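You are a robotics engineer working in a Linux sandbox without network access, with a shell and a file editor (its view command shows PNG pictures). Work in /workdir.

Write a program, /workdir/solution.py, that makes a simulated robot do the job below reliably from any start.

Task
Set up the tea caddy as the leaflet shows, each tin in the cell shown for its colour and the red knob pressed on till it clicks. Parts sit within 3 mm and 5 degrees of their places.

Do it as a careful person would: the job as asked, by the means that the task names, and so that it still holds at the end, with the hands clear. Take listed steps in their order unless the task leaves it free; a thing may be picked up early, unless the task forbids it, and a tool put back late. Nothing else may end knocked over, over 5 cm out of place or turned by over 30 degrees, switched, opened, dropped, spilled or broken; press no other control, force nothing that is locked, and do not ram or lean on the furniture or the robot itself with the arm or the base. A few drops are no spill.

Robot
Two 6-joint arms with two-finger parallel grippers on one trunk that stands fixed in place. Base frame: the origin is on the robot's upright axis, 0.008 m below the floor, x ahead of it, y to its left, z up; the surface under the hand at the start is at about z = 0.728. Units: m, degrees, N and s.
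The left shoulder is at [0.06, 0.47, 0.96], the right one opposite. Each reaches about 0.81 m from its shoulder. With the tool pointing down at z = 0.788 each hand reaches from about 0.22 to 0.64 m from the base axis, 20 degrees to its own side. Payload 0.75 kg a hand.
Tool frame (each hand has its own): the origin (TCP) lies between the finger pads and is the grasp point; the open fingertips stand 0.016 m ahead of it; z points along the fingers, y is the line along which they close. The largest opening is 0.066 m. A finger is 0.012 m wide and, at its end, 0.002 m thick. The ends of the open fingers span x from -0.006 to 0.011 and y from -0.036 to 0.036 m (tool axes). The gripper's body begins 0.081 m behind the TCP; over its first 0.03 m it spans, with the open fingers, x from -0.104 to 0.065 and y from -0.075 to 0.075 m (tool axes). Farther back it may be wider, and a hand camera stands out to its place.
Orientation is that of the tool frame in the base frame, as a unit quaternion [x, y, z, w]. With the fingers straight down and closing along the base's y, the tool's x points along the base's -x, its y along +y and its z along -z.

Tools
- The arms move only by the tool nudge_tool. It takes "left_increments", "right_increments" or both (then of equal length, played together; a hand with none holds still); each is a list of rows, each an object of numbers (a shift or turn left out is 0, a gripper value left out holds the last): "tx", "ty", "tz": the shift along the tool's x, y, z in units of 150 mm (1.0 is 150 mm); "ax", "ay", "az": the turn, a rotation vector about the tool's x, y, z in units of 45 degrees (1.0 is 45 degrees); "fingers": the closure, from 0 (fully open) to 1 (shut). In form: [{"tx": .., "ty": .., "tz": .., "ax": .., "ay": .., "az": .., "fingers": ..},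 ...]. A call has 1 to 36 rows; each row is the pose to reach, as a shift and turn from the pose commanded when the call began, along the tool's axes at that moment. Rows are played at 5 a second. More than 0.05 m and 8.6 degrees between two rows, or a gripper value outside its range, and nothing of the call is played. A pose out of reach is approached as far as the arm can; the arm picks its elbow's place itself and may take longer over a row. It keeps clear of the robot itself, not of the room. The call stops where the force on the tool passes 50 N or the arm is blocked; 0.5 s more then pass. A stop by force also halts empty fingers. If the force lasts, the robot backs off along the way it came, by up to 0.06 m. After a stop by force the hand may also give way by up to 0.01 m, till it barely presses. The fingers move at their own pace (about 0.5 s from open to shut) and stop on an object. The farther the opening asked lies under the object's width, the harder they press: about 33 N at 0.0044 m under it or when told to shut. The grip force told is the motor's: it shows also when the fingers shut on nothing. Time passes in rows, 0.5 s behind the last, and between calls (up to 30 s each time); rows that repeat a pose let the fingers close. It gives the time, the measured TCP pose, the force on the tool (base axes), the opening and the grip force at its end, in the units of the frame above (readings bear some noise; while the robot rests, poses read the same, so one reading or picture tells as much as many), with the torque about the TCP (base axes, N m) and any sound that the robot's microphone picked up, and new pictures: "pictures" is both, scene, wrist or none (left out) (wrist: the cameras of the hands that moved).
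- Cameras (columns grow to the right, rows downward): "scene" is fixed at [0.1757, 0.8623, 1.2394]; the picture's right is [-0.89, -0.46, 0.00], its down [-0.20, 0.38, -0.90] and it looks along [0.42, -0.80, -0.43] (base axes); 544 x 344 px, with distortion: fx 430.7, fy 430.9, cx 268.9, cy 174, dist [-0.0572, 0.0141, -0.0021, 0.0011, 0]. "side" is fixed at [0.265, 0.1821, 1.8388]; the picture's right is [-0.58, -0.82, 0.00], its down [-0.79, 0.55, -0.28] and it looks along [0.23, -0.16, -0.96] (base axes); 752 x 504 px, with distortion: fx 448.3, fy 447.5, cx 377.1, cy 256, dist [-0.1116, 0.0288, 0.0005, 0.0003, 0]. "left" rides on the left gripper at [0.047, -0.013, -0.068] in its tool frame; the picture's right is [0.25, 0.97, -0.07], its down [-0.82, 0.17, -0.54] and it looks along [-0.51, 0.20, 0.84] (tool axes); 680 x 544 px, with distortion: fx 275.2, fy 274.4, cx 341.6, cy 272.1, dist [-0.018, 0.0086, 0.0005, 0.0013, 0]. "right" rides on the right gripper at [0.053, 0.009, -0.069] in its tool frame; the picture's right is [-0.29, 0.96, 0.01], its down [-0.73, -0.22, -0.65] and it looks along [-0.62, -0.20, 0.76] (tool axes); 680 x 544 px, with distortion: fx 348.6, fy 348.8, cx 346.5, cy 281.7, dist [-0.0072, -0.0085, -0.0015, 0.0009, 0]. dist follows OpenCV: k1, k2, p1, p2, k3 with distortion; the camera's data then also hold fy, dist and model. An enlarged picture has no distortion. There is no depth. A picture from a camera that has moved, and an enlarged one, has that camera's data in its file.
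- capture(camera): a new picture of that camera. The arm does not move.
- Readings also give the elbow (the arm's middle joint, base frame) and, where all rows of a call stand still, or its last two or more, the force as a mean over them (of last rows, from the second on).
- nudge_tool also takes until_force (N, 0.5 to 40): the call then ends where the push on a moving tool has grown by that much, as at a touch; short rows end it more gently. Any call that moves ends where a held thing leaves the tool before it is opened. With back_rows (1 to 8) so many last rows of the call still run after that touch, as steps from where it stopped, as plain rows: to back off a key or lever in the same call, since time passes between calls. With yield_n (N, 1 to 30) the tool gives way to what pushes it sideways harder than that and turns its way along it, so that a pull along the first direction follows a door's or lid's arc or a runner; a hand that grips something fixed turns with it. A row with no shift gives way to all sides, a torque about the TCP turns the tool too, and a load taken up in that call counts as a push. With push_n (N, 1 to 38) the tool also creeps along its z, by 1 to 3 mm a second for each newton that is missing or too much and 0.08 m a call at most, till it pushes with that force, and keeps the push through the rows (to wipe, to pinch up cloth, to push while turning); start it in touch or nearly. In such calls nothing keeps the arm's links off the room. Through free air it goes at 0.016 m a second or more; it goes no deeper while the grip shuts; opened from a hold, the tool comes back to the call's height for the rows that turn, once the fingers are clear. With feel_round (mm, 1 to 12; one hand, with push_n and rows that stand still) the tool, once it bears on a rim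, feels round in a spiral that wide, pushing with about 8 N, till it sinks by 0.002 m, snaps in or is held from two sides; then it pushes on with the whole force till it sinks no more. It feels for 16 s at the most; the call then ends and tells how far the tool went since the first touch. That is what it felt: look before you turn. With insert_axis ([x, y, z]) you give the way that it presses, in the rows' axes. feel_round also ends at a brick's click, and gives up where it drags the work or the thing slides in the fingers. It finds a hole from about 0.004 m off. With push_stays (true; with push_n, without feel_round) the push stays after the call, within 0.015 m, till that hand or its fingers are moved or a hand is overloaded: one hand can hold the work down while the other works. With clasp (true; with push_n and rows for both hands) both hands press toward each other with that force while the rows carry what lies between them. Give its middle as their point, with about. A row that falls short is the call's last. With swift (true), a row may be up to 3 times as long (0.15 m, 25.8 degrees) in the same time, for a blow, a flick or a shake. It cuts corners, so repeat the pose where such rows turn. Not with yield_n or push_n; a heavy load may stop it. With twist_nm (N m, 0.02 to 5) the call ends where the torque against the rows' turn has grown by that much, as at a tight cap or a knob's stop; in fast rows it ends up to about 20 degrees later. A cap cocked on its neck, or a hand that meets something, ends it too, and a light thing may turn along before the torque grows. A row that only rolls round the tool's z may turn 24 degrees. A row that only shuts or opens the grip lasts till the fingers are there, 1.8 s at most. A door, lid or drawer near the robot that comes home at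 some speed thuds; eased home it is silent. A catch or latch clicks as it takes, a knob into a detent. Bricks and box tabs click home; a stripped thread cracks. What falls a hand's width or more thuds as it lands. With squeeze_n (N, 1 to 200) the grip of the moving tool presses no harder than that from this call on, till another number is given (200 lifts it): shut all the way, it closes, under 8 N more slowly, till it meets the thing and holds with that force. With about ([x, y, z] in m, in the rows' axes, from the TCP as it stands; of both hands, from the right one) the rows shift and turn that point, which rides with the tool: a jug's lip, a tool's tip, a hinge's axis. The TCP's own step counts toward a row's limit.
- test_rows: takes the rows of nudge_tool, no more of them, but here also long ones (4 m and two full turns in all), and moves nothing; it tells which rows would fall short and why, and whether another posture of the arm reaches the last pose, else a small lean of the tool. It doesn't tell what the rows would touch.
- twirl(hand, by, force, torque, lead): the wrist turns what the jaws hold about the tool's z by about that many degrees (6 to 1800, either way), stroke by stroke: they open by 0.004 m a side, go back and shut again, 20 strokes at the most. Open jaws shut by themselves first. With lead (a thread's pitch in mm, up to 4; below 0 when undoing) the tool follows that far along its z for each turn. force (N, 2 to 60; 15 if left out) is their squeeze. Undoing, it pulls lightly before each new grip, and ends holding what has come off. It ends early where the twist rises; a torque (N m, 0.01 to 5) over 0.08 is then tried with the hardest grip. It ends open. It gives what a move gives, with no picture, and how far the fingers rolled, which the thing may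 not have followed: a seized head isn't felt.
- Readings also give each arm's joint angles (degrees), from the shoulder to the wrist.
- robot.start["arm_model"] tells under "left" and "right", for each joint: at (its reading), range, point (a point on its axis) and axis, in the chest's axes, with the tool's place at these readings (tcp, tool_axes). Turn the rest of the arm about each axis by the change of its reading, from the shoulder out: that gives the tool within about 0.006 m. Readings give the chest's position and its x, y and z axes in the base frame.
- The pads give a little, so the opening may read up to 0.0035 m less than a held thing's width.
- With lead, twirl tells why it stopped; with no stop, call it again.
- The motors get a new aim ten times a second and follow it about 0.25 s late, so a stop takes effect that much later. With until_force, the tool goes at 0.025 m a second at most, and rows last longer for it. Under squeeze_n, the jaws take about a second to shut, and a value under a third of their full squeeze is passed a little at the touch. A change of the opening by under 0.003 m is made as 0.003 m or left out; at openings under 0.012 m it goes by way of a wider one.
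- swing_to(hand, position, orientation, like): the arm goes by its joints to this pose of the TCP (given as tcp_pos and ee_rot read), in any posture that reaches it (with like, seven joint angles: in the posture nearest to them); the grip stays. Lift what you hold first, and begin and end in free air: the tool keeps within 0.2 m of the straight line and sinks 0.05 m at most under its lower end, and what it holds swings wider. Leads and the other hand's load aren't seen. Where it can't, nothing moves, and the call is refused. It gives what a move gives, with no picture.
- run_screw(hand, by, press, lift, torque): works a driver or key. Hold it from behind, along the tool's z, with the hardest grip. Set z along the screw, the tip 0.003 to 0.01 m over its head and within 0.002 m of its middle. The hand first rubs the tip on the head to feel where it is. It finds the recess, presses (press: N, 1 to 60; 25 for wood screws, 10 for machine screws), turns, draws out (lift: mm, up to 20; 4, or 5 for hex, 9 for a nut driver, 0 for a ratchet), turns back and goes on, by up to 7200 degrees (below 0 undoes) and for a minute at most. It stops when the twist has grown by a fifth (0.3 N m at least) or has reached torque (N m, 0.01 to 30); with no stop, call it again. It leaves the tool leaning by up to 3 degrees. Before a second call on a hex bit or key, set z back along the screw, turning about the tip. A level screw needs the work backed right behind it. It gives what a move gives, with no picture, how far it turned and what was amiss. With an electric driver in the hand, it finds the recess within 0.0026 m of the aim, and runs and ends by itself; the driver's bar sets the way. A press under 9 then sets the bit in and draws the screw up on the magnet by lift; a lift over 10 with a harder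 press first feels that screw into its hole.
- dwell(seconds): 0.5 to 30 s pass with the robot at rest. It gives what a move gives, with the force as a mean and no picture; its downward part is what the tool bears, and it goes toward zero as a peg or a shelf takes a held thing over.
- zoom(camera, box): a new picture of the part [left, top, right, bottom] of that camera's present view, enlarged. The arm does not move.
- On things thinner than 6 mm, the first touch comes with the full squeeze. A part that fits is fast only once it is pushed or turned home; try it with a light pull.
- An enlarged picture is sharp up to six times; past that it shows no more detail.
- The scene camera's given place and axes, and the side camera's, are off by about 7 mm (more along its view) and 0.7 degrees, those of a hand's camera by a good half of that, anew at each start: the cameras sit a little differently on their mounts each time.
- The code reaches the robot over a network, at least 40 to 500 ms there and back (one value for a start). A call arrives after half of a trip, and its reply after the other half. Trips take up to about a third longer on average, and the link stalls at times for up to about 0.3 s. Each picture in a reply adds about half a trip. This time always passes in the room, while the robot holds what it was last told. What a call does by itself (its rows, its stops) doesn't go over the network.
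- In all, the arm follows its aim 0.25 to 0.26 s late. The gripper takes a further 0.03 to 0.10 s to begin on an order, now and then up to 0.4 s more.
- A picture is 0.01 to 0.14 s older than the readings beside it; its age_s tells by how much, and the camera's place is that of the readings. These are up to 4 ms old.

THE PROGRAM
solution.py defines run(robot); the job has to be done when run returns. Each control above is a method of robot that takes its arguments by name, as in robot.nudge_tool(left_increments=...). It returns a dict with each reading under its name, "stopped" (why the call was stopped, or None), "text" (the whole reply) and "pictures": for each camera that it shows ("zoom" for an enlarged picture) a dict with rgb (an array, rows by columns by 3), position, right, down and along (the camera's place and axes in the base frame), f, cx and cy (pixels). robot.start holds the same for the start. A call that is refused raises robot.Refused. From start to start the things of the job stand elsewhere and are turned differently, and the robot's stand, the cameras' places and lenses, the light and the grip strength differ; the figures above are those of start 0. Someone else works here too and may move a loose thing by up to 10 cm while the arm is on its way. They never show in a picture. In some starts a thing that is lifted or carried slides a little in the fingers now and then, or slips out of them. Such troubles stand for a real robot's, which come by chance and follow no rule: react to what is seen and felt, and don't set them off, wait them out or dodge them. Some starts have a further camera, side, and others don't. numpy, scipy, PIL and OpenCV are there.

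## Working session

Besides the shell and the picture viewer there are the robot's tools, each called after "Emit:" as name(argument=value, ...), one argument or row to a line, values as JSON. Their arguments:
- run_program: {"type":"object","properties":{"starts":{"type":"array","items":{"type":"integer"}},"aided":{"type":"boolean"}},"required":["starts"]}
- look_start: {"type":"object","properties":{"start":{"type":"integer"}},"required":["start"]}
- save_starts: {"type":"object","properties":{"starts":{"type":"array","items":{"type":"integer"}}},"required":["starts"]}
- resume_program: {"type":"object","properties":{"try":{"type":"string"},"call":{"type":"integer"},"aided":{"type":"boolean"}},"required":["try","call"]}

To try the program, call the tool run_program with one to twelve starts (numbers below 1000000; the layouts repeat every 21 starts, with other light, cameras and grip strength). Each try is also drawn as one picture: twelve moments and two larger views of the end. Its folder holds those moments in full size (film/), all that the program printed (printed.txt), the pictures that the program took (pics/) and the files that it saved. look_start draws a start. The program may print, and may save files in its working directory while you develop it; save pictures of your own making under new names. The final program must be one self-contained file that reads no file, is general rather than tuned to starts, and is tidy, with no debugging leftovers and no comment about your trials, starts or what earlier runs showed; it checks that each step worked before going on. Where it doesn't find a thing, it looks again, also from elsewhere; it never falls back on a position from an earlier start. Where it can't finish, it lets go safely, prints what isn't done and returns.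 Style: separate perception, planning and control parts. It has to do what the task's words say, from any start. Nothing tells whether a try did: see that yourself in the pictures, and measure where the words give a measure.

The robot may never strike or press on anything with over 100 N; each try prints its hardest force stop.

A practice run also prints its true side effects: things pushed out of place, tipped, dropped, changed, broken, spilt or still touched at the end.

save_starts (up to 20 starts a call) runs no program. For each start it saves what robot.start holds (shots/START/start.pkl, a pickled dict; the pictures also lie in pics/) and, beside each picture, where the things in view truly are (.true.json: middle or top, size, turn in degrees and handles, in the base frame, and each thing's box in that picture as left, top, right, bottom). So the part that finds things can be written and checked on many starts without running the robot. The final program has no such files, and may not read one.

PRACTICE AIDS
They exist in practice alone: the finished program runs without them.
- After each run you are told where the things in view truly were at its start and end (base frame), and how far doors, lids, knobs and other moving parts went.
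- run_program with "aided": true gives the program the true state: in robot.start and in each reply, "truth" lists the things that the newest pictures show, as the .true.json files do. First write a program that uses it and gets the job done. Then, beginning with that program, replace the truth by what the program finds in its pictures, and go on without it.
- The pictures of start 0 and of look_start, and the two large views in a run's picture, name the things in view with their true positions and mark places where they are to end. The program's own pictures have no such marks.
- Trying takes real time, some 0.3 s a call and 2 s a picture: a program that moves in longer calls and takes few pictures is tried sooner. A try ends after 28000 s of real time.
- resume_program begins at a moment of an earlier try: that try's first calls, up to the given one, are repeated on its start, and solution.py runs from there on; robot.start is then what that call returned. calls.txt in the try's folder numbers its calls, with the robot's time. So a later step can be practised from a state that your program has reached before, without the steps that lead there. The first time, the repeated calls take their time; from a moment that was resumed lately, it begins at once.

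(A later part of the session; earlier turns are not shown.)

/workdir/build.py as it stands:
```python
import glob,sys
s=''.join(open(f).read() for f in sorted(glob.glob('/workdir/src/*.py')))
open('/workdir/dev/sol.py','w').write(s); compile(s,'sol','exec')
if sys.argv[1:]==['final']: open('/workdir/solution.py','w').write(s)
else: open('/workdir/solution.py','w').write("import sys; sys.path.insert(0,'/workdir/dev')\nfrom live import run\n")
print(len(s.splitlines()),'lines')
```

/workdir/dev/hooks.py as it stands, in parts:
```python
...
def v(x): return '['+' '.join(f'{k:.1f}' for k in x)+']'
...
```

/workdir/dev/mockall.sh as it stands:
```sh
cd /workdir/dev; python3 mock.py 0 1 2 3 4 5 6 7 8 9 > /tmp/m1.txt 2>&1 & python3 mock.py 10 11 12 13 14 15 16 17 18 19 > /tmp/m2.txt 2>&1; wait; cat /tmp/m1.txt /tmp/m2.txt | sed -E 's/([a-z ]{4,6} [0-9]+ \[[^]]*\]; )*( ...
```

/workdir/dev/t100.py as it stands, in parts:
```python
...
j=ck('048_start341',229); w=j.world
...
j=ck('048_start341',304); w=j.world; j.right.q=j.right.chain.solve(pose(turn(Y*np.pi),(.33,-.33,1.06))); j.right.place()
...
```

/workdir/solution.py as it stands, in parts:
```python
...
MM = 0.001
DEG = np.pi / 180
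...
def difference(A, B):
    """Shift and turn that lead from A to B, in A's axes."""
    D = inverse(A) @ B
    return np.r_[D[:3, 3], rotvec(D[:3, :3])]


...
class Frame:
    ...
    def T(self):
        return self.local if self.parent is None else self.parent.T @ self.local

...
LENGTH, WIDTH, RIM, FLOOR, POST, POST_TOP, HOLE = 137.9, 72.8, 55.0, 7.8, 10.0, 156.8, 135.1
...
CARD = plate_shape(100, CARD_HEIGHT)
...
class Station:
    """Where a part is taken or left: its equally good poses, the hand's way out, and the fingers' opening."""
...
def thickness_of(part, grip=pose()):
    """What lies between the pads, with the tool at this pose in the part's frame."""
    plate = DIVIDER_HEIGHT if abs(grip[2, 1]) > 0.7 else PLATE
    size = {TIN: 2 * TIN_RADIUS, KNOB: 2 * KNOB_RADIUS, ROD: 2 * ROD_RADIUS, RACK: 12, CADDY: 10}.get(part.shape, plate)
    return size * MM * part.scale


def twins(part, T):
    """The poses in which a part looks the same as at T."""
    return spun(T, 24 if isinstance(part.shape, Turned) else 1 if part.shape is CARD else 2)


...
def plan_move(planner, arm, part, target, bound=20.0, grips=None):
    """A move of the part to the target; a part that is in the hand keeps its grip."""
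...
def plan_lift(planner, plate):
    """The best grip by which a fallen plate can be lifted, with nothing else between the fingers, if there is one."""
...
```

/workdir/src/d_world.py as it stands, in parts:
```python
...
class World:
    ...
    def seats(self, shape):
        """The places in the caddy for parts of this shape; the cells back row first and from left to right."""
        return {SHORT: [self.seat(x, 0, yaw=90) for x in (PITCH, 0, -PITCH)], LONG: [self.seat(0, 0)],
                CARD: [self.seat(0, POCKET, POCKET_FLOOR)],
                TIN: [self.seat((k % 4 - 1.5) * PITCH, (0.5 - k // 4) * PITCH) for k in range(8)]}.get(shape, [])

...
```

```bash
cd /workdir && cat src/k_job.py
```

```text
# =============================================================================
# The job
# =============================================================================

ATTEMPTS = 10
FAULTS = (Trouble, ValueError, LookupError, cv2.error)   # a degenerate picture or fit counts as trouble too


class Job(Skills):
    def __init__(self, robot):
        super().__init__(robot)
        self.shots, self.surveyed, self.order, self.bench, self.rack_home = [], False, None, None, None

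    # ---- getting to know the scene ----

    def survey(self):
        """Look over the table with both hands; each further survey adds pictures from other places."""
        world, again = self.world, len(self.shots) // (2 * len(SURVEY))
        aside = 0.05 * bool(again) * turn(Z * 2.1 * again) @ X
        for arm in self.arms:
            self.rig.reset_aim(arm)
        for arm in sorted(self.arms, key=lambda a: -a.tool.p[2]):
            self.retire(arm)
        for arm in self.arms:
            for eye, target, roll, width in SURVEY:
                self.look_from(arm, eye + aside / 2, target + 2 * aside[:2], roll, width * MM)
                self.shots.append(self.eyes.shot(arm))
            self.retire(arm)
        shots = self.shots[-4 * len(SURVEY):]
        if world.caddy.lost and not self.surveyed:
            for arm in self.arms:
                calibrate_mount(arm.chain, [shot for shot in shots if shot.limb.chain is arm.chain])
            calibrate_arms([arm.chain for arm in self.arms], shots, world)
        for arm in self.arms:
            arm.place()
        views = [shot.view for shot in shots]
        self.order = self.order or read_leaflet(views, world)
        find_lost(Search(views, world), world, FAINTLY if again else FAIRLY)
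        if world.missing or not self.order:
            raise Trouble(f"the {world.missing[0].name if world.missing else 'leaflet'} isn't found")
        self.shots, self.surveyed = [], True

    # ---- keeping the caddy within reach ----

    def lay_rod_aside(self, body, room):
        """Lay the rod elsewhere if it leaves the body less than so much room."""
        rod = self.world.rod
        if rod.parent is None and body.distance(rod.outside(ROD.skin)).min() < room:
            lift = partial(plan_slide, self.planner, body=rod, goal=shift(45 * MM * Z) @ rod.T)
            self.pick(needed(lift([self.right]) or lift([self.left]), rod))
            self.lay_down(self.holder_of(rod), [body])

    def clear_bench(self):
        """Put the rod, the tins and the knob aside where they would be too close to the caddy."""
        ghost, parked = self.world.caddy.copy_at(self.bench), []
        self.lay_rod_aside(ghost, 6 * MM)
        for _ in range(8):
            near = [b for b in self.world.small
                    if b not in parked and ghost.distance(b.outside(b.shape.skin)).min() < 35 * MM]
            if not near:
                return
            arm = self.hand_for(near[0])
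            if arm.held:
                self.lay_down(arm, [ghost])
            move = plan_access(self.planner, arm, near[0], [arm], [ghost])
            self.park(move)
            parked.append(move.part)
        raise Trouble("there is no room for the caddy")

    def users_of(self, part):
        """The hands that have to reach a parked part."""
        return list({self.hand_for(part), self.left}) if part is self.world.knob else [self.hand_for(part)]

    def bring_caddy(self):
        """Both hands have to reach all of the caddy from above; bring it near, and back if it gets moved."""
        def on_bench():
            return (self.bench is not None
                    and np.all(np.abs(difference(self.bench, caddy.T)) < spreads((20, 20, 6), (3, 3, 9))))

        caddy = self.world.caddy
        for _ in range(4):
            if not on_bench():
                self.bench = work_place(self.planner, caddy)
            if on_bench():
                return
            self.clear_bench()
            free = [arm for arm in self.arms if not arm.held]
            plans = (plan_carry(self.planner, caddy, self.bench, room * MM) for room in (36, 25, 14) if len(free) == 2)
            plan = next(filter(None, plans), None)
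            if plan:
                self.carry(caddy, *plan)
                continue
            far = len(free) == 2 and norm(caddy.p - self.bench[:3, 3]) > 0.13
            move = plan_drawing_near(self.planner, caddy) if far else plan_slide(self.planner, free, caddy, self.bench)
            if move is None:
                return   # the work is tried where the caddy stands
            self.stand_back(self.rig.other(move.arm))
            self.slide(move)

    # ---- dividers, card and tins ----

    def align(self, arm, focus, optional=()):
        """Measure where the held part and the caddy are, with both cameras."""
        self.check_hold(arm)
        views = self.eyes.views(arm) + self.eyes.views(self.rig.other(arm), focus)
        self.track_held(arm, views, {self.world.caddy: PUSHED}, optional)

    def post_watcher(self, move, focus):
        """Aim the other hand's camera at the focus points, clear of the move and across the moving camera's view."""
        hand = self.planner.ghost(move.arm, move.poses[-1] @ move.grip, move.target.width)
        if not self.watch(self.rig.other(move.arm), focus, crowd=move.arm.bodies + hand.bodies, ignore=[move.part],
                          along=hand.tool.T[:3, 1]):
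            raise Trouble(f"no place from which to watch the {move.part.name}")

    def leave_seated(self, move, seat, spread):
        """Let go, back off and return how far the part sits from its seat, in the seat's axes."""
        arm, part, caddy = move.arm, move.part, self.world.caddy
        self.check_hold(arm)
        self.let_go(arm, move.target.width, caddy)
        part.local = seat
        self.move_by(arm, 45 * MM * Z)
        views = self.eyes.views(arm) + self.eyes.views(self.rig.other(arm), part.outside(part.shape.vertices))
        self.eyes.track(views, {caddy: PUSHED, part: spread}, least=0.3)
        return difference(seat, part.local)

    def insert(self, arm, seat, depth, foot, focus):
        """Guide the held plate's foot into grooves whose mouths lie `depth` above its seat."""
        plate, caddy, rig = arm.held, self.world.caddy, self.rig

        def goal(rise):
            return caddy.T @ shift(rise * Z) @ seat @ inverse(plate.local)

        self.align(arm, focus)
        for slack in np.linspace(3, 5, 4) * MM:
            rig.settle(arm, goal(depth + 7 * MM), 2.5 * MM, apply(plate.local, foot))
            self.align(arm, focus)
            rig.settle(arm, goal(depth + 2.5 * MM), 1.1 * MM, apply(plate.local, foot))
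            if rig.feed(arm, goal(-0.5 * MM), -Z, plate.local[:3, 3]) < slack:
                rig.relax(arm)
                self.align(arm, focus, [plate])
                if rig.feed(arm, goal(slack - MM), -Z, plate.local[:3, 3]) < slack:
                    return
        raise Trouble(f"the {plate.name} doesn't go in")

    def plan_plate(self, plate, target):
        """A move for a divider or the card; if need be, the rack is drawn near or the plate changes hands."""
        if self.holder_of(plate) and self.planner.variety > 1:
            self.pass_on(plate, target)
        arm, rack = self.hand_for(plate), self.world.rack
        move = plan_move(self.planner, arm, plate, target, 10)
        drawing = (not move and plate.parent is rack and plate.upright
                   and plan_rack_near(self.planner, arm, plate, target))
        if drawing:
            self.rack_home = rack.T if self.rack_home is None else self.rack_home
            self.slide(drawing)
        for _ in range(4):
            move = move or plan_move(self.planner, self.hand_for(plate), plate, target)
            if move:
                return move
            self.pass_on(plate, target)
        raise Trouble(f"no grip for the {plate.name}")

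    def pass_on(self, plate, target):
        """The other hand takes a fallen or badly held plate: so that it can slot it in, or else by its bottom edge."""
        if not self.holder_of(plate):
            self.pick(needed(plan_lift(self.planner, plate), plate))
        giver = self.holder_of(plate)
        exchange = partial(plan_exchange, self.planner, giver, self.rig.other(giver))
        move = exchange(grips_on(plate), target) or exchange(bottom_grips(plate))
        if move is None:
            raise Trouble(f"the hands can't pass the {plate.name}")
        self.travel(giver, move.poses[0] @ inverse(plate.local))
        self.check_hold(giver)
        self.track_held(giver, self.eyes.views(giver), {})
        self.take_over(move.arm, move.grip, move.source)

    def free_plate(self, plate):
        """Take up a divider that lies hemmed in, after drawing it into the open or moving the caddy or the rod away."""
        for _ in range(3):
            drawing = (plan_drawing_clear(self.planner, self.hand_for(plate), plate)
                       or plan_drawing_away(self.planner, self.world.caddy, plate))
            if drawing:
                self.slide(drawing)
            else:
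                self.lay_rod_aside(plate, 40 * MM)
            move = plan_lift(self.planner, plate)
            if move:
                break
        self.pick(needed(move, plate))

    def slot_in(self, plate, seat):
        """Lower a divider or the card into its grooves."""
        caddy = self.world.caddy
        foot = np.outer((-1, 0, 1), X) * plate.shape.vertices[:, 0].max() * plate.scale

        def seated():
            return plate.parent is caddy and plate.upright and any(
                np.abs(apply(plate.local, foot) - apply(T, foot)).max() < 2.8 * MM for T in spun(seat, 2))

        if seated():
            return
        depth = RIM * MM * caddy.scale - seat[2, 3]
        hover = ((POST_TOP if plate.shape is LONG else RIM) * caddy.scale + 12) * MM
        move = self.plan_plate(plate, Station(twins(plate, caddy.T @ seat), hover * Z, thickness_of(plate) + 8 * MM))
        seat = inverse(caddy.T) @ move.poses[-1]
        focus = apply(move.poses[-1], np.vstack([foot + (depth + rise * MM) * Z for rise in (3, 25)]))
        self.fetch(move)
        self.post_watcher(move, focus)
        self.insert(move.arm, seat, depth, foot, focus)
        if apply(twist(self.leave_seated(move, seat, SEATED)), foot)[:, 2].max() > 2.5 * MM:
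            raise Trouble(f"the {plate.name} isn't down")

    def return_rack(self):
        rack = self.world.rack
        if self.rack_home is not None and norm(rack.p - self.rack_home[:3, 3]) > 25 * MM:
            self.slide(needed(plan_slide(self.planner, [self.left], rack, self.rack_home), rack))

    def plan_small(self, arm, part, target):
        """A move for a tin or the knob; things are first stood elsewhere if that gives a better grip."""
        for bound in (20,) * 4 if part.parent else (4, 8, 12, 20, 20):
            move = plan_move(self.planner, arm, part, target, bound)
            if move:
                return move
            giver = self.hand_for(part)
            self.park(giver is not arm and plan_handover(self.planner, giver, arm, part, target)
                      or plan_access(self.planner, giver, part, self.users_of(part)))
        raise Trouble(f"no grip for the {part.name}")

    def off_middle(self, tin, cell):
        return norm(tin.local[:3, 3] - cell[:3, 3]) if tin.parent is self.world.caddy and tin.upright else np.inf

    def stand_in(self, tin, cell):
        """Stand a tin in its cell, and take it up again while it stands too far from the middle."""
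        for within in (1.3, 1.5, 1.7, 1.9, 2.2):
            if self.off_middle(tin, cell) > within * MM:
                self.lower_tin(tin, cell)
        if self.off_middle(tin, cell) > 2.6 * MM:
            raise Trouble(f"the {tin.name} stands off the middle of its cell")

    def lower_tin(self, tin, cell):
        arm, caddy, rig = self.hand_for(tin), self.world.caddy, self.rig
        inside = self.off_middle(tin, cell) < 15 * MM
        target = Station(spun(caddy.T @ cell), (TIN_HEIGHT * tin.scale + 20) * MM * Z, thickness_of(tin) + 8 * MM)
        move = self.plan_small(arm, tin, target)
        seat = inverse(caddy.T) @ move.poses[-1]
        focus = apply(move.poses[-1], corners((-18, -18, 55), (18, 18, TIN_HEIGHT)) * MM * tin.scale)

        def goal(rise):
            return shift(rise * Z) @ caddy.T @ seat @ inverse(tin.local)

        (self.pick if inside else self.fetch)(move)
        self.post_watcher(move, focus)
        if not inside:
            self.align(arm, focus)
            for rise in (target.way_out[2] - 5 * MM, RIM * MM):
                rig.settle(arm, goal(rise), 2.5 * MM, tin.local[:3, 3])
        rig.settle(arm, goal(7 * MM), 2.5 * MM, tin.local[:3, 3])
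        self.align(arm, focus, [tin])
        for within in np.geomspace(0.8, 2, 9) * MM:
            rig.follow({arm: arm.line(goal(2 * MM))})
            if norm(difference(shift(2 * MM * Z) @ caddy.T @ seat, tin.T)[:3] * (1, 1, 0.5)) < within:
                break
        self.leave_seated(move, seat, IN_CELL)

    def check_tins(self, limits):
        """Measure all the tins, since later work may have shifted one; each round has its limit (mm)."""
        caddy, tins = self.world.caddy, [self.world.tins[colour] for colour in self.order]
        cells = dict(zip(tins, self.world.seats(TIN)))
        for tin in sorted(tins, key=lambda tin: not self.holder_of(tin)):
            if self.off_middle(tin, cells[tin]) > 15 * MM:
                self.stand_in(tin, cells[tin])
        for limit in limits:
            lids = np.array([tin.at(0, 0, TIN_HEIGHT + 2) for tin in tins])
            for arm in self.arms:
                self.watch(arm, lids, 0.26, 50, self.rig.other(arm).bodies)
            self.eyes.track(self.eyes.views(self.left, lids) + self.eyes.views(self.right, lids),
                            {caddy: PUSHED, **dict.fromkeys(tins, 0.5 * IN_CELL)}, tins)
            shifted = [tin for tin in tins if self.off_middle(tin, cells[tin]) > limit * MM]
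            for tin in shifted:
                self.stand_in(tin, cells[tin])
            if not shifted:
                return

    # ---- the handle ----

    def lead_through(self, move, face):
        """Lead the rod through the post whose near face lies at this x of the caddy.

        The caddy slides away when the rod catches, so each stretch is checked by eye.
        """
        arm, rod, caddy, rig = move.arm, move.part, self.world.caddy, self.rig
        seat, tip = inverse(caddy.T) @ move.poses[-1], ROD_LENGTH * MM * rod.scale * Z
        depth, shoulder = face * MM * caddy.scale - apply(seat, tip)[0], (ROD_STUB + 3) * MM * rod.scale
        focus = caddy.outside(corners((face + 3, -10, HOLE - 10), (face + 40, 10, HOLE + 10)) * MM)

        def to_go():
            return (inverse(caddy.T) @ rod.T - seat)[0, 3]

        def goal(back):
            aside = min(catches // 2, 1.5) * MM * turn(X * 2.4 * catches) @ Z * (back > depth - shoulder - 10 * MM)
            return caddy.T @ shift(back * X + aside) @ seat @ inverse(rod.local)

        self.post_watcher(move, focus)
        self.align(arm, focus)
        for catches in range(8):
            if to_go() > depth - shoulder / 2:
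                rig.settle(arm, goal(depth + 7 * MM), 2.5 * MM, apply(rod.local, tip))
                self.align(arm, focus)
            rig.settle(arm, goal(min(to_go() + 5 * MM, depth + 2.5 * MM)), 1.1 * MM, apply(rod.local, tip))
            aimed = to_go()
            while to_go() < aimed + 3.5 * MM:
                if to_go() < 3 * MM:
                    return
                aimed = depth - shoulder - 5 * MM if to_go() > depth - shoulder else to_go() - 60 * MM
                aimed = aimed if aimed > 6 * MM else -0.5 * MM
                rig.feed(arm, goal(aimed), -caddy.T[:3, 0], apply(rod.local, tip))
                rig.relax(arm)
                self.align(arm, focus, [rod])
        raise Trouble("the rod doesn't go in")

    def plan_rod(self):
        """The two hands' moves with the rod; a fallen one is first drawn clear, and a badly held one laid down."""
        world, rod = self.world, self.world.rod
        for bound in (3 if rod.middle[2] < world.table + 14 * MM else 20, 20, 20, 20):
            moves = plan_threading(self.planner, world.caddy, rod, bound + self.planner.variety)
            if moves:
                return moves
            drawing = (not self.right.held and world.rod_to_go is None
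                       and plan_drawing_clear(self.planner, self.right, rod))
            if drawing:
                self.slide(drawing)
            elif self.right.held:
                self.lay_down(self.right)
        raise Trouble("no grip for the rod")

    def thread_rod(self):
        """The right hand leads the rod through its post; the left takes it over and leads it through the other."""
        world, caddy, rod, left, right = self.world, self.world.caddy, self.world.rod, self.left, self.right
        if rod.parent is caddy and world.rod_to_go is not None and world.rod_to_go < 5:
            return
        if not left.held:
            first, second = self.plan_rod()
            if first:
                (self.fetch if world.rod_to_go is None else self.pick)(first)
                right.exit = unit(first.target.way_out), (first.poses[-1] @ first.grip)[:3, 3] + first.target.way_out
                self.lead_through(first, LENGTH + POST)
            rod.local = rod.local @ pose(turn(Z * yaw_of(inverse(rod.T) @ second.poses[-1])))
            above = Station([rod.T], -45 * MM * (rod.T @ second.grip)[:3, 2], second.target.width)
            if right.held:
                self.take_over(left, second.grip, above)
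            else:
                self.reach_for(left, rod, second.grip, above, LYING_ROUND)
                self.take(left, rod, second.grip)
                left.exit = None
        move = plan_rod_home(self.planner, caddy, rod)
        seat = inverse(caddy.T) @ move.poses[-1]
        self.lead_through(move, -LENGTH)
        self.leave_seated(move, seat, THREADED)

    def touch(self, arm, part, z, facing):
        """Bring the fingertips close to the end face of the rod or the knob."""
        move, rod = plan_touch(self.planner, arm, part, z, facing), self.world.rod
        grip = inverse(part.T) @ move.poses[0] @ move.grip
        self.hover(arm, part.T @ grip, move.source.way_out, OPENING)
        self.eyes.track(self.eyes.views(arm), {self.world.caddy: PUSHED, rod: THREADED}, [rod])
        self.rig.grip({arm: move.source.width})
        self.rig.settle(arm, shift(0.1 * move.source.way_out) @ part.T @ grip, 1.5 * MM)
        return grip

    def slip_on(self, on_stub):
        """Feel lightly for the stub with the knob's bore; on_stub gives the tool's pose at a distance from home."""
        left, knob, rod, axis = self.left, self.world.knob, self.world.rod, self.world.rod.T[:3, 2]
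        for misses in range(7):
            self.check_hold(left)
            self.track_held(left, self.eyes.views(left), {self.world.caddy: PUSHED, rod: THREADED}, [rod, knob], 0.3)
            aside = shift(min(misses // 2, 2) * MM * turn(axis * 2.4 * misses) @ Z)
            self.rig.settle(left, aside @ on_stub(15 * MM), 0.9 * MM, knob.local[:3, 3])
            if self.rig.feed(left, aside @ on_stub(4 * MM), -axis, knob.local[:3, 3],
                             force=2.0, stride=4 * MM) < 3 * MM:
                return
            self.move_by(left, 14 * MM * axis)
        raise Trouble("the knob doesn't go onto the rod")

    def squeeze_handle(self, goals):
        """Press knob and rod together ever harder, until the knob clicks."""
        rig, axis = self.rig, self.world.rod.T[:3, 2]
        joints = {arm: arm.line(goal)[-1] for arm, goal in goals.items()}
        try:
            for force in (0, 2, *range(4, 29, 3)):
                rig.ease({arm: arm.pressing_aim(-force * arm.chain.side * axis, q=q) for arm, q in joints.items()})
                if rig.clicks or rig.reply["left_force"] @ axis > 33:
                    break
        finally:
            rig.relax(*self.arms)

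    def fit_knob(self):
        """The left hand presses the knob on while the right one backs the rod's head."""
        rig, left, right = self.rig, self.left, self.right
        caddy, knob, rod = self.world.caddy, self.world.knob, self.world.rod
        seat = shift((ROD_LENGTH - ROD_STUB) * MM * rod.scale * Z)

        def home():
            """The rod's pose when its head lies against the post."""
            return rod.T @ shift(difference(rod.local, rod_seat(caddy))[2] * Z)

        def on_stub(back):
            return home() @ shift(back * Z) @ seat @ inverse(knob.local)

        if knob.parent is not rod:
            target = Station(spun(home() @ seat), 50 * MM * rod.T[:3, 2], thickness_of(knob) + 16 * MM,
                             crowd=pressing_room())
            move = self.plan_small(left, knob, target)
            seat = inverse(home()) @ move.poses[-1]
            focus = apply(move.poses[-1], corners((-14, -14, 2), (14, 14, 50)) * MM)
            self.fetch(move)
            self.post_watcher(move, focus)
            self.align(left, focus)
            rig.settle(left, on_stub(32 * MM), 2 * MM, knob.local[:3, 3])
            self.align(left, focus)
            backing = self.touch(right, rod, 0, -1)
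            rig.feed(right, home() @ shift(-MM * Z) @ backing, rod.T[:3, 2], force=1.5)
            rig.clicks = 0
            self.slip_on(on_stub)
            self.squeeze_handle({left: on_stub(3 * MM), right: home() @ backing})
            self.let_go(left, target.width, rod)
            knob.local = seat
        elif not rig.clicks:
            backing, pressing = self.touch(right, rod, 0, -1), self.touch(left, knob, KNOB_HEIGHT, 1)
            self.squeeze_handle({left: home() @ knob.local @ pressing, right: home() @ backing})
        for arm in self.arms:
            self.withdraw(arm)
        if not rig.clicks:
            self.eyes.track(self.eyes.views(left), {caddy: PUSHED, knob: THREADED})
            raise Trouble("the knob hasn't clicked")

    def clear_hands(self):
        for arm in self.arms:
            self.retire(arm)

    # ---- the order of the work, and what to do about trouble ----

    def steps(self):
        """The steps in the leaflet's order: a description, the action and the part that it needs."""
        world = self.world
        shorts = sorted(world.shorts, key=lambda plate: norm(plate.p - self.left.chain.shoulder))
        plates = zip([*shorts, world.long, world.card], [*world.seats(SHORT), *world.seats(LONG), *world.seats(CARD)])
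        tins = zip([world.tins[colour] for colour in self.order], world.seats(TIN))
        return [*((f"slot in the {plate.name}", partial(self.slot_in, plate, seat), plate) for plate, seat in plates),
                ("put the rack back", self.return_rack, None),
                *((f"stand the {tin.name} in its cell", partial(self.stand_in, tin, seat), tin) for tin, seat in tins),
                ("centre the tins", partial(self.check_tins, (1.8, 2.1, 2.4)), None),
                ("thread the rod", self.thread_rod, world.rod), ("press on the knob", self.fit_knob, world.knob),
                ("check the tins", partial(self.check_tins, (2.9,)), None),
                ("take the hands away", self.clear_hands, None)]

    def prepare(self, part):
        """Before work on a part the caddy is near, and the hands hold nothing else, nor by a grip that failed."""
        for arm in self.arms:
            failing = self.planner.variety and part.shape in (TIN, KNOB)
            if arm.held and (arm.held is not part or failing or (part is self.world.knob and arm is self.right)):
                if arm.held.shape in (TIN, KNOB):
                    self.park(plan_access(self.planner, arm, arm.held, self.users_of(arm.held)))
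                else:
                    self.lay_down(arm)
        if part.shape in (SHORT, LONG) and part.parent is None and not plan_lift(self.planner, part):
            self.free_plate(part)
        if self.world.knob.parent is not self.world.rod and (part is self.world.knob or self.world.rod_to_go is None):
            self.bring_caddy()

    def recover(self, trouble, part):
        """Back out of the work and find out how things stand now."""
        if isinstance(trouble, Stopped):
            self.part_hands()
        for arm in sorted(self.arms, key=lambda arm: bool(arm.held)):
            if arm.held:
                with contextlib.suppress(Unseen):
                    self.check_hold(arm)
            self.withdraw(arm)
        if not self.surveyed:
            return
        if self.world.missing and self.planner.variety and not any(arm.held for arm in self.arms):
            return self.survey()
        for arm in self.arms if self.planner.variety else ():
            self.stand_back(arm)
        body = next(iter(self.world.missing), trouble.body if isinstance(trouble, Unseen) else part)
        if body and not self.holder_of(body):
            self.review(body, isinstance(trouble, Unseen))

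    def attempt(self, action, part=None):
        troubles = []
        while len(troubles) < ATTEMPTS:
            repeats = sum(str(trouble) == str(troubles[-1]) for trouble in troubles[:-1])
            self.planner.variety = min(repeats, 3)
            try:
                if troubles:
                    self.recover(troubles[-1], part)
                if part:
                    self.prepare(part)
                return action()
            except FAULTS as trouble:
                troubles.append(trouble)
                print(f"Trouble: {trouble}.")
        raise troubles[-1]

    def lay_down(self, arm, avoid=()):
        """Lower what the hand holds onto a free part of the table, and let go; a rod in a post is left there."""
        width = min(arm.width + 20 * MM, OPENING)
        self.withdraw(arm)
        goal = None if self.threading(arm) else plan_laying(self.planner, arm, avoid)
        if goal is not None:
            self.hover(arm, goal, 45 * MM * Z)
            self.rig.feed(arm, goal, -Z, force=2.0)
        self.let_go(arm, width)

    def give_up(self):
        for arm in self.arms:
            with contextlib.suppress(*FAULTS):
                if arm.held:
                    self.lay_down(arm)
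                self.retire(arm)

    def work(self):
        steps = [("find the parts and set up the caddy", self.survey, None)]
        try:
            self.attempt(self.survey)
            steps = self.steps()
            while steps:
                self.attempt(*steps[0][1:])
                steps.pop(0)
            print("The caddy is set up, and the knob has clicked.")
        except FAULTS as trouble:
            self.give_up()
            print(f"Stopped because {trouble}. Not done: {', '.join(name for name, _, _ in steps)}.")


def run(robot):
    Job(robot).work()
```

```bash
cd /workdir && python3 build.py >/dev/null; cp bak/solution_047.py solution.py; cat >> dev/t100.py <<'E'
card,caddy=w.card,w.caddy
seat=w.seats(CARD)[0]
hover=(RIM*caddy.scale+12)*MM
tg=Station(twins(card,caddy.T@seat),hover*Z,thickness_of(card)+8*MM)
import time;t=time.time()
print('upright',card.upright,'local in rack',v(difference(w.rack.T,card.T)[:3]/MM),v(difference(w.rack.T,card.T)[3:]/DEG))
m=plan_move(j.planner,j.left,card,tg,10); print('move10',m is not None,time.time()-t)
m=plan_move(j.planner,j.left,card,tg); print('move',m is not None,time.time()-t)
m=plan_lift(j.planner,card); print('lift',m is not None,time.time()-t)
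E
cd dev && timeout 500 python3 t100.py; cd ..; grep -n "def classify\|def settle_parent\|def support\|parent" src/d_world.py src/f_finding.py | head -40
```

```text
252_left hand cant 0.2 False lean -4.1 grasp cant -0.00
254_left hand cant 0.3 False lean -3.5 grasp cant -0.00
257_left hand cant 1.0 False lean -3.6 grasp cant -0.00
gone ['rack']
both [] rack [561.2 436.3 727.9] card [631.0 367.5 790.6] [-0.3 -1.4 9.9] None
bare [] rack [561.2 436.3 727.9] card [631.0 367.5 790.6] [-0.3 -1.4 9.9] None
gone ['rack']
both [] rack [561.4 436.6 726.4] card [631.0 366.8 789.8] [-0.3 -1.4 9.9] None
bare [] rack [561.4 436.6 726.4] card [630.9 366.8 789.9] [-0.3 -1.4 9.9] None
upright True local in rack [46.9 81.8 6.4] [0.4 8.2 1.8]
move10 True 0.014759540557861328
move True 0.028631210327148438
lift True 0.07782793045043945
src/d_world.py:18:            plate.parent = self.rack
src/d_world.py:45:        return [body for body in self.known if body.shape in (TIN, KNOB) and body.parent is None]
src/f_finding.py:379:            elif body.parent is None and body is not world.rest:
```

```bash
cd /workdir && cat src/d_world.py
```

```text
# =============================================================================
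# The table as the program knows it
# =============================================================================

class World:
    """What is known of the things on the table. They count as lost until they have been found."""

    def __init__(self):
        self.things, self.table, self.scale = [], TABLE_GUESS, 1.0
        self.trunk = Body("trunk", TRUNK, "grey", pose())
        self.caddy, self.rack = self._add("caddy", CADDY, "oak"), self._add("rack", RACK, "grey")
        self.shorts = [self._add("short divider", SHORT, "birch") for _ in range(3)]
        self.long, self.card = self._add("long divider", LONG, "birch"), self._add("card", CARD, "blue")
        self.plates = [*self.shorts, self.long, self.card]
        for plate in self.plates:
            plate.parent = self.rack
        self.rod, self.rest = self._add("rod", ROD, "oak"), self._add("rod's rest", REST, "grey")
        self.tins = {colour: self._add(colour + " tin", TIN, colour) for colour in TIN_COLOURS}
        self.knob = self._add("knob", KNOB, "red")

    def _add(self, name, shape, colour):
        self.things.append(Body(name, shape, colour, pose(turn(-Z * np.pi / 2))))
        self.things[-1].lost = True
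        return self.things[-1]

    def measure(self):
        """The caddy tells the table's height and the size of all parts."""
        self.table, self.scale = self.caddy.p[2], self.caddy.scale
        for body in self.things:
            body.scale = self.scale

    @property
    def known(self):
        return [body for body in self.things if not body.lost]

    @property
    def missing(self):
        return [body for body in self.things if body.lost]

    @property
    def small(self):
        """The tins and the knob, as far as they are loose on the table."""
        return [body for body in self.known if body.shape in (TIN, KNOB) and body.parent is None]

    @property
    def floor(self):
        """The hands stay above this height: over everything while something isn't found."""
        return self.table + (0.19 if self.missing else 0)

    def group(self, body):
        return [b for b in self.things if b.rides_on(body)]

    def lose(self, body):
        body.put(body.T)
        for b in self.group(body):
            b.lost = True

    def seat(self, x, y, z=FLOOR, yaw=0):
        return pose(turn(Z * yaw * DEG), np.array([x, y, z]) * MM * self.scale)

    def seats(self, shape):
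        """The places in the caddy for parts of this shape; the cells back row first and from left to right."""
        return {SHORT: [self.seat(x, 0, yaw=90) for x in (PITCH, 0, -PITCH)], LONG: [self.seat(0, 0)],
                CARD: [self.seat(0, POCKET, POCKET_FLOOR)],
                TIN: [self.seat((k % 4 - 1.5) * PITCH, (0.5 - k // 4) * PITCH) for k in range(8)]}.get(shape, [])

    @property
    def slots(self):
        return [self.seat(0, k * SLOT_PITCH, SLOT_FLOOR) for k in range(-2, 3)]

    @property
    def rod_to_go(self):
        """How far the rod is from home (nominal mm) once it lies in the first post's hole; else None."""
        hole = self.rod.inside(self.caddy.at(LENGTH + POST, 0, HOLE)) / MM
        return hole[2] - ROD_HEAD if norm(hole[:2]) < 6 and hole[2] < ROD_LENGTH else None

    def vacancies(self, body):
        """The body's last pose, and those of the free seats and slots into which it may have fallen."""
        poses = [self.caddy.T @ seat for seat in self.seats(body.shape) if not self.caddy.lost]
        poses += [self.rack.T @ slot for slot in self.slots if body in self.plates and not self.rack.lost]
        return [body.T] + [T for T in poses
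                           if not any(b.distance(apply(T, [(0.02, 0, 0.03)]))[0] < MM for b in self.known)]

    def carrier_of(self, body):
        """The caddy, the rack or the rod, if the body is in it or on it."""
        if body is self.knob and not self.rod.lost and norm(body.middle - self.rod.at(0, 0, ROD_LENGTH)) < 12 * MM:
            return self.rod
        if body is self.rod and self.rod_to_go is not None:
            return self.caddy
        for carrier in (self.caddy, self.rack) if body.shape not in (CADDY, RACK, REST) else ():
            if not carrier.lost and np.all(np.abs(carrier.inside(body.middle)[:2]) < carrier.shape.vertices.max(0)[:2]):
                return carrier
        return None
```

```bash
cd /workdir && bash dev/mockall.sh 2>&1 | tail -30; cp bak/solution_047.py solution.py
```

```text
## 0 l 47 lean 21 r 21 lean 0 DONE 367 sim 824s calls 367 cpu 19s
## 1 l 38 lean 14 r 17 lean 0 DONE 408 sim 917s calls 408 cpu 21s
## 2 l 46 lean 21 r 22 lean 0 DONE 391 sim 863s calls 391 cpu 21s
## 3 l 24 lean 14 r 19 lean 0 DONE 394 sim 843s calls 394 cpu 23s
## 4 l 25 lean 0 r 23 lean 0 DONE 396 sim 850s calls 396 cpu 19s
## 5 l 52 lean 28 r 26 lean 0 DONE 401 sim 855s calls 401 cpu 20s
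## 6 l 42 lean 21 r 25 lean 0 DONE 413 sim 890s calls 413 cpu 23s
## 7 l 26 lean 21 r 25 lean 10 DONE 399 sim 871s calls 399 cpu 23s
## 8 l 45 lean 28 r 22 lean 0 DONE 404 sim 857s calls 404 cpu 19s
## 9 l 18 lean 7 r 26 lean 0 DONE 392 sim 850s calls 392 cpu 20s
## 10 l 34 lean 21 r 25 lean 0 DONE 387 sim 814s calls 387 cpu 20s
## 11 l 34 lean 14 r 30 lean 0 DONE 401 sim 856s calls 401 cpu 20s
## 12 l 45 lean 21 r 18 lean 0 DONE 389 sim 829s calls 389 cpu 20s
## 13 l 41 lean 28 r 23 lean 0 DONE 403 sim 863s calls 403 cpu 21s
## 14 l 22 lean 7 r 26 lean 0 DONE 389 sim 825s calls 389 cpu 21s
## 15 l 41 lean 21 r 23 lean 0 DONE 386 sim 841s calls 386 cpu 22s
## 16 l 34 lean 21 r 20 lean 0 DONE 392 sim 831s calls 392 cpu 21s
## 17 9  caddy unseen. take<pick<slide<bring_caddy<prep| GAVE UP sim 23s calls 12 cpu 3s
## 18 l 35 lean 21 r 24 lean 0 DONE 398 sim 853s calls 398 cpu 21s
## 19 l 24 lean 7 r 26 lean 0 DONE 388 sim 820s calls 388 cpu 22s
```

```bash
cd /workdir && cp -r src bak/18 && python3 build.py final && cp solution.py bak/solution_054.py && python3 -m py_compile solution.py && wc solution.py && awk 'length>120' solution.py | wc -l && head -50 solution.py && grep -n "open(\|pickle\|import " solution.py
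```

```text
3147 lines
  3147  19467 159620 solution.py
0
"""Set up the tea caddy as its leaflet shows.

The hand cameras survey the table, calibrate themselves and the joints, and read the tins' places from the leaflet.
The caddy is carried to where both hands reach it from above. Then, in the leaflet's order, the short dividers, the
long divider, the card, the back row of tins and the front row go in, the rod is threaded through the posts, and the
knob is pressed on until it clicks. Each part is looked at before it is taken, in the hand, and after it is let go;
what has been moved or dropped is searched for and taken up again.

The file runs from models (geometry, shapes, arms, table) through perception, planning and control to the skills
and the job that combine them. Poses are 4 x 4 matrices in metres, in the base frame unless said otherwise.
"""

import contextlib
import itertools
import os
from collections import Counter
from functools import cache, partial

os.environ.setdefault("OPENBLAS_NUM_THREADS", "1")

import cv2
import numpy as np
from scipy.ndimage import gaussian_filter
from scipy.optimize import least_squares, linear_sum_assignment
from scipy.spatial import ConvexHull
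from scipy.spatial.transform import Rotation

cv2.setNumThreads(1)

MM = 0.001
DEG = np.pi / 180
TABLE_GUESS = 0.725   # only where the search begins; the height is measured
X, Y, Z = np.eye(3)


class Trouble(Exception):
    """A step could not be done or could not be confirmed."""


# =============================================================================
# Geometry
# =============================================================================

def norm(v):
    return float(np.linalg.norm(v))


def unit(v):
    return v / (np.linalg.norm(v, axis=-1, keepdims=True) + 1e-12)

13:import contextlib
14:import itertools
15:import os
16:from collections import Counter
17:from functools import cache, partial
21:import cv2
22:import numpy as np
23:from scipy.ndimage import gaussian_filter
24:from scipy.optimize import least_squares, linear_sum_assignment
25:from scipy.spatial import ConvexHull
26:from scipy.spatial.transform import Rotation
```

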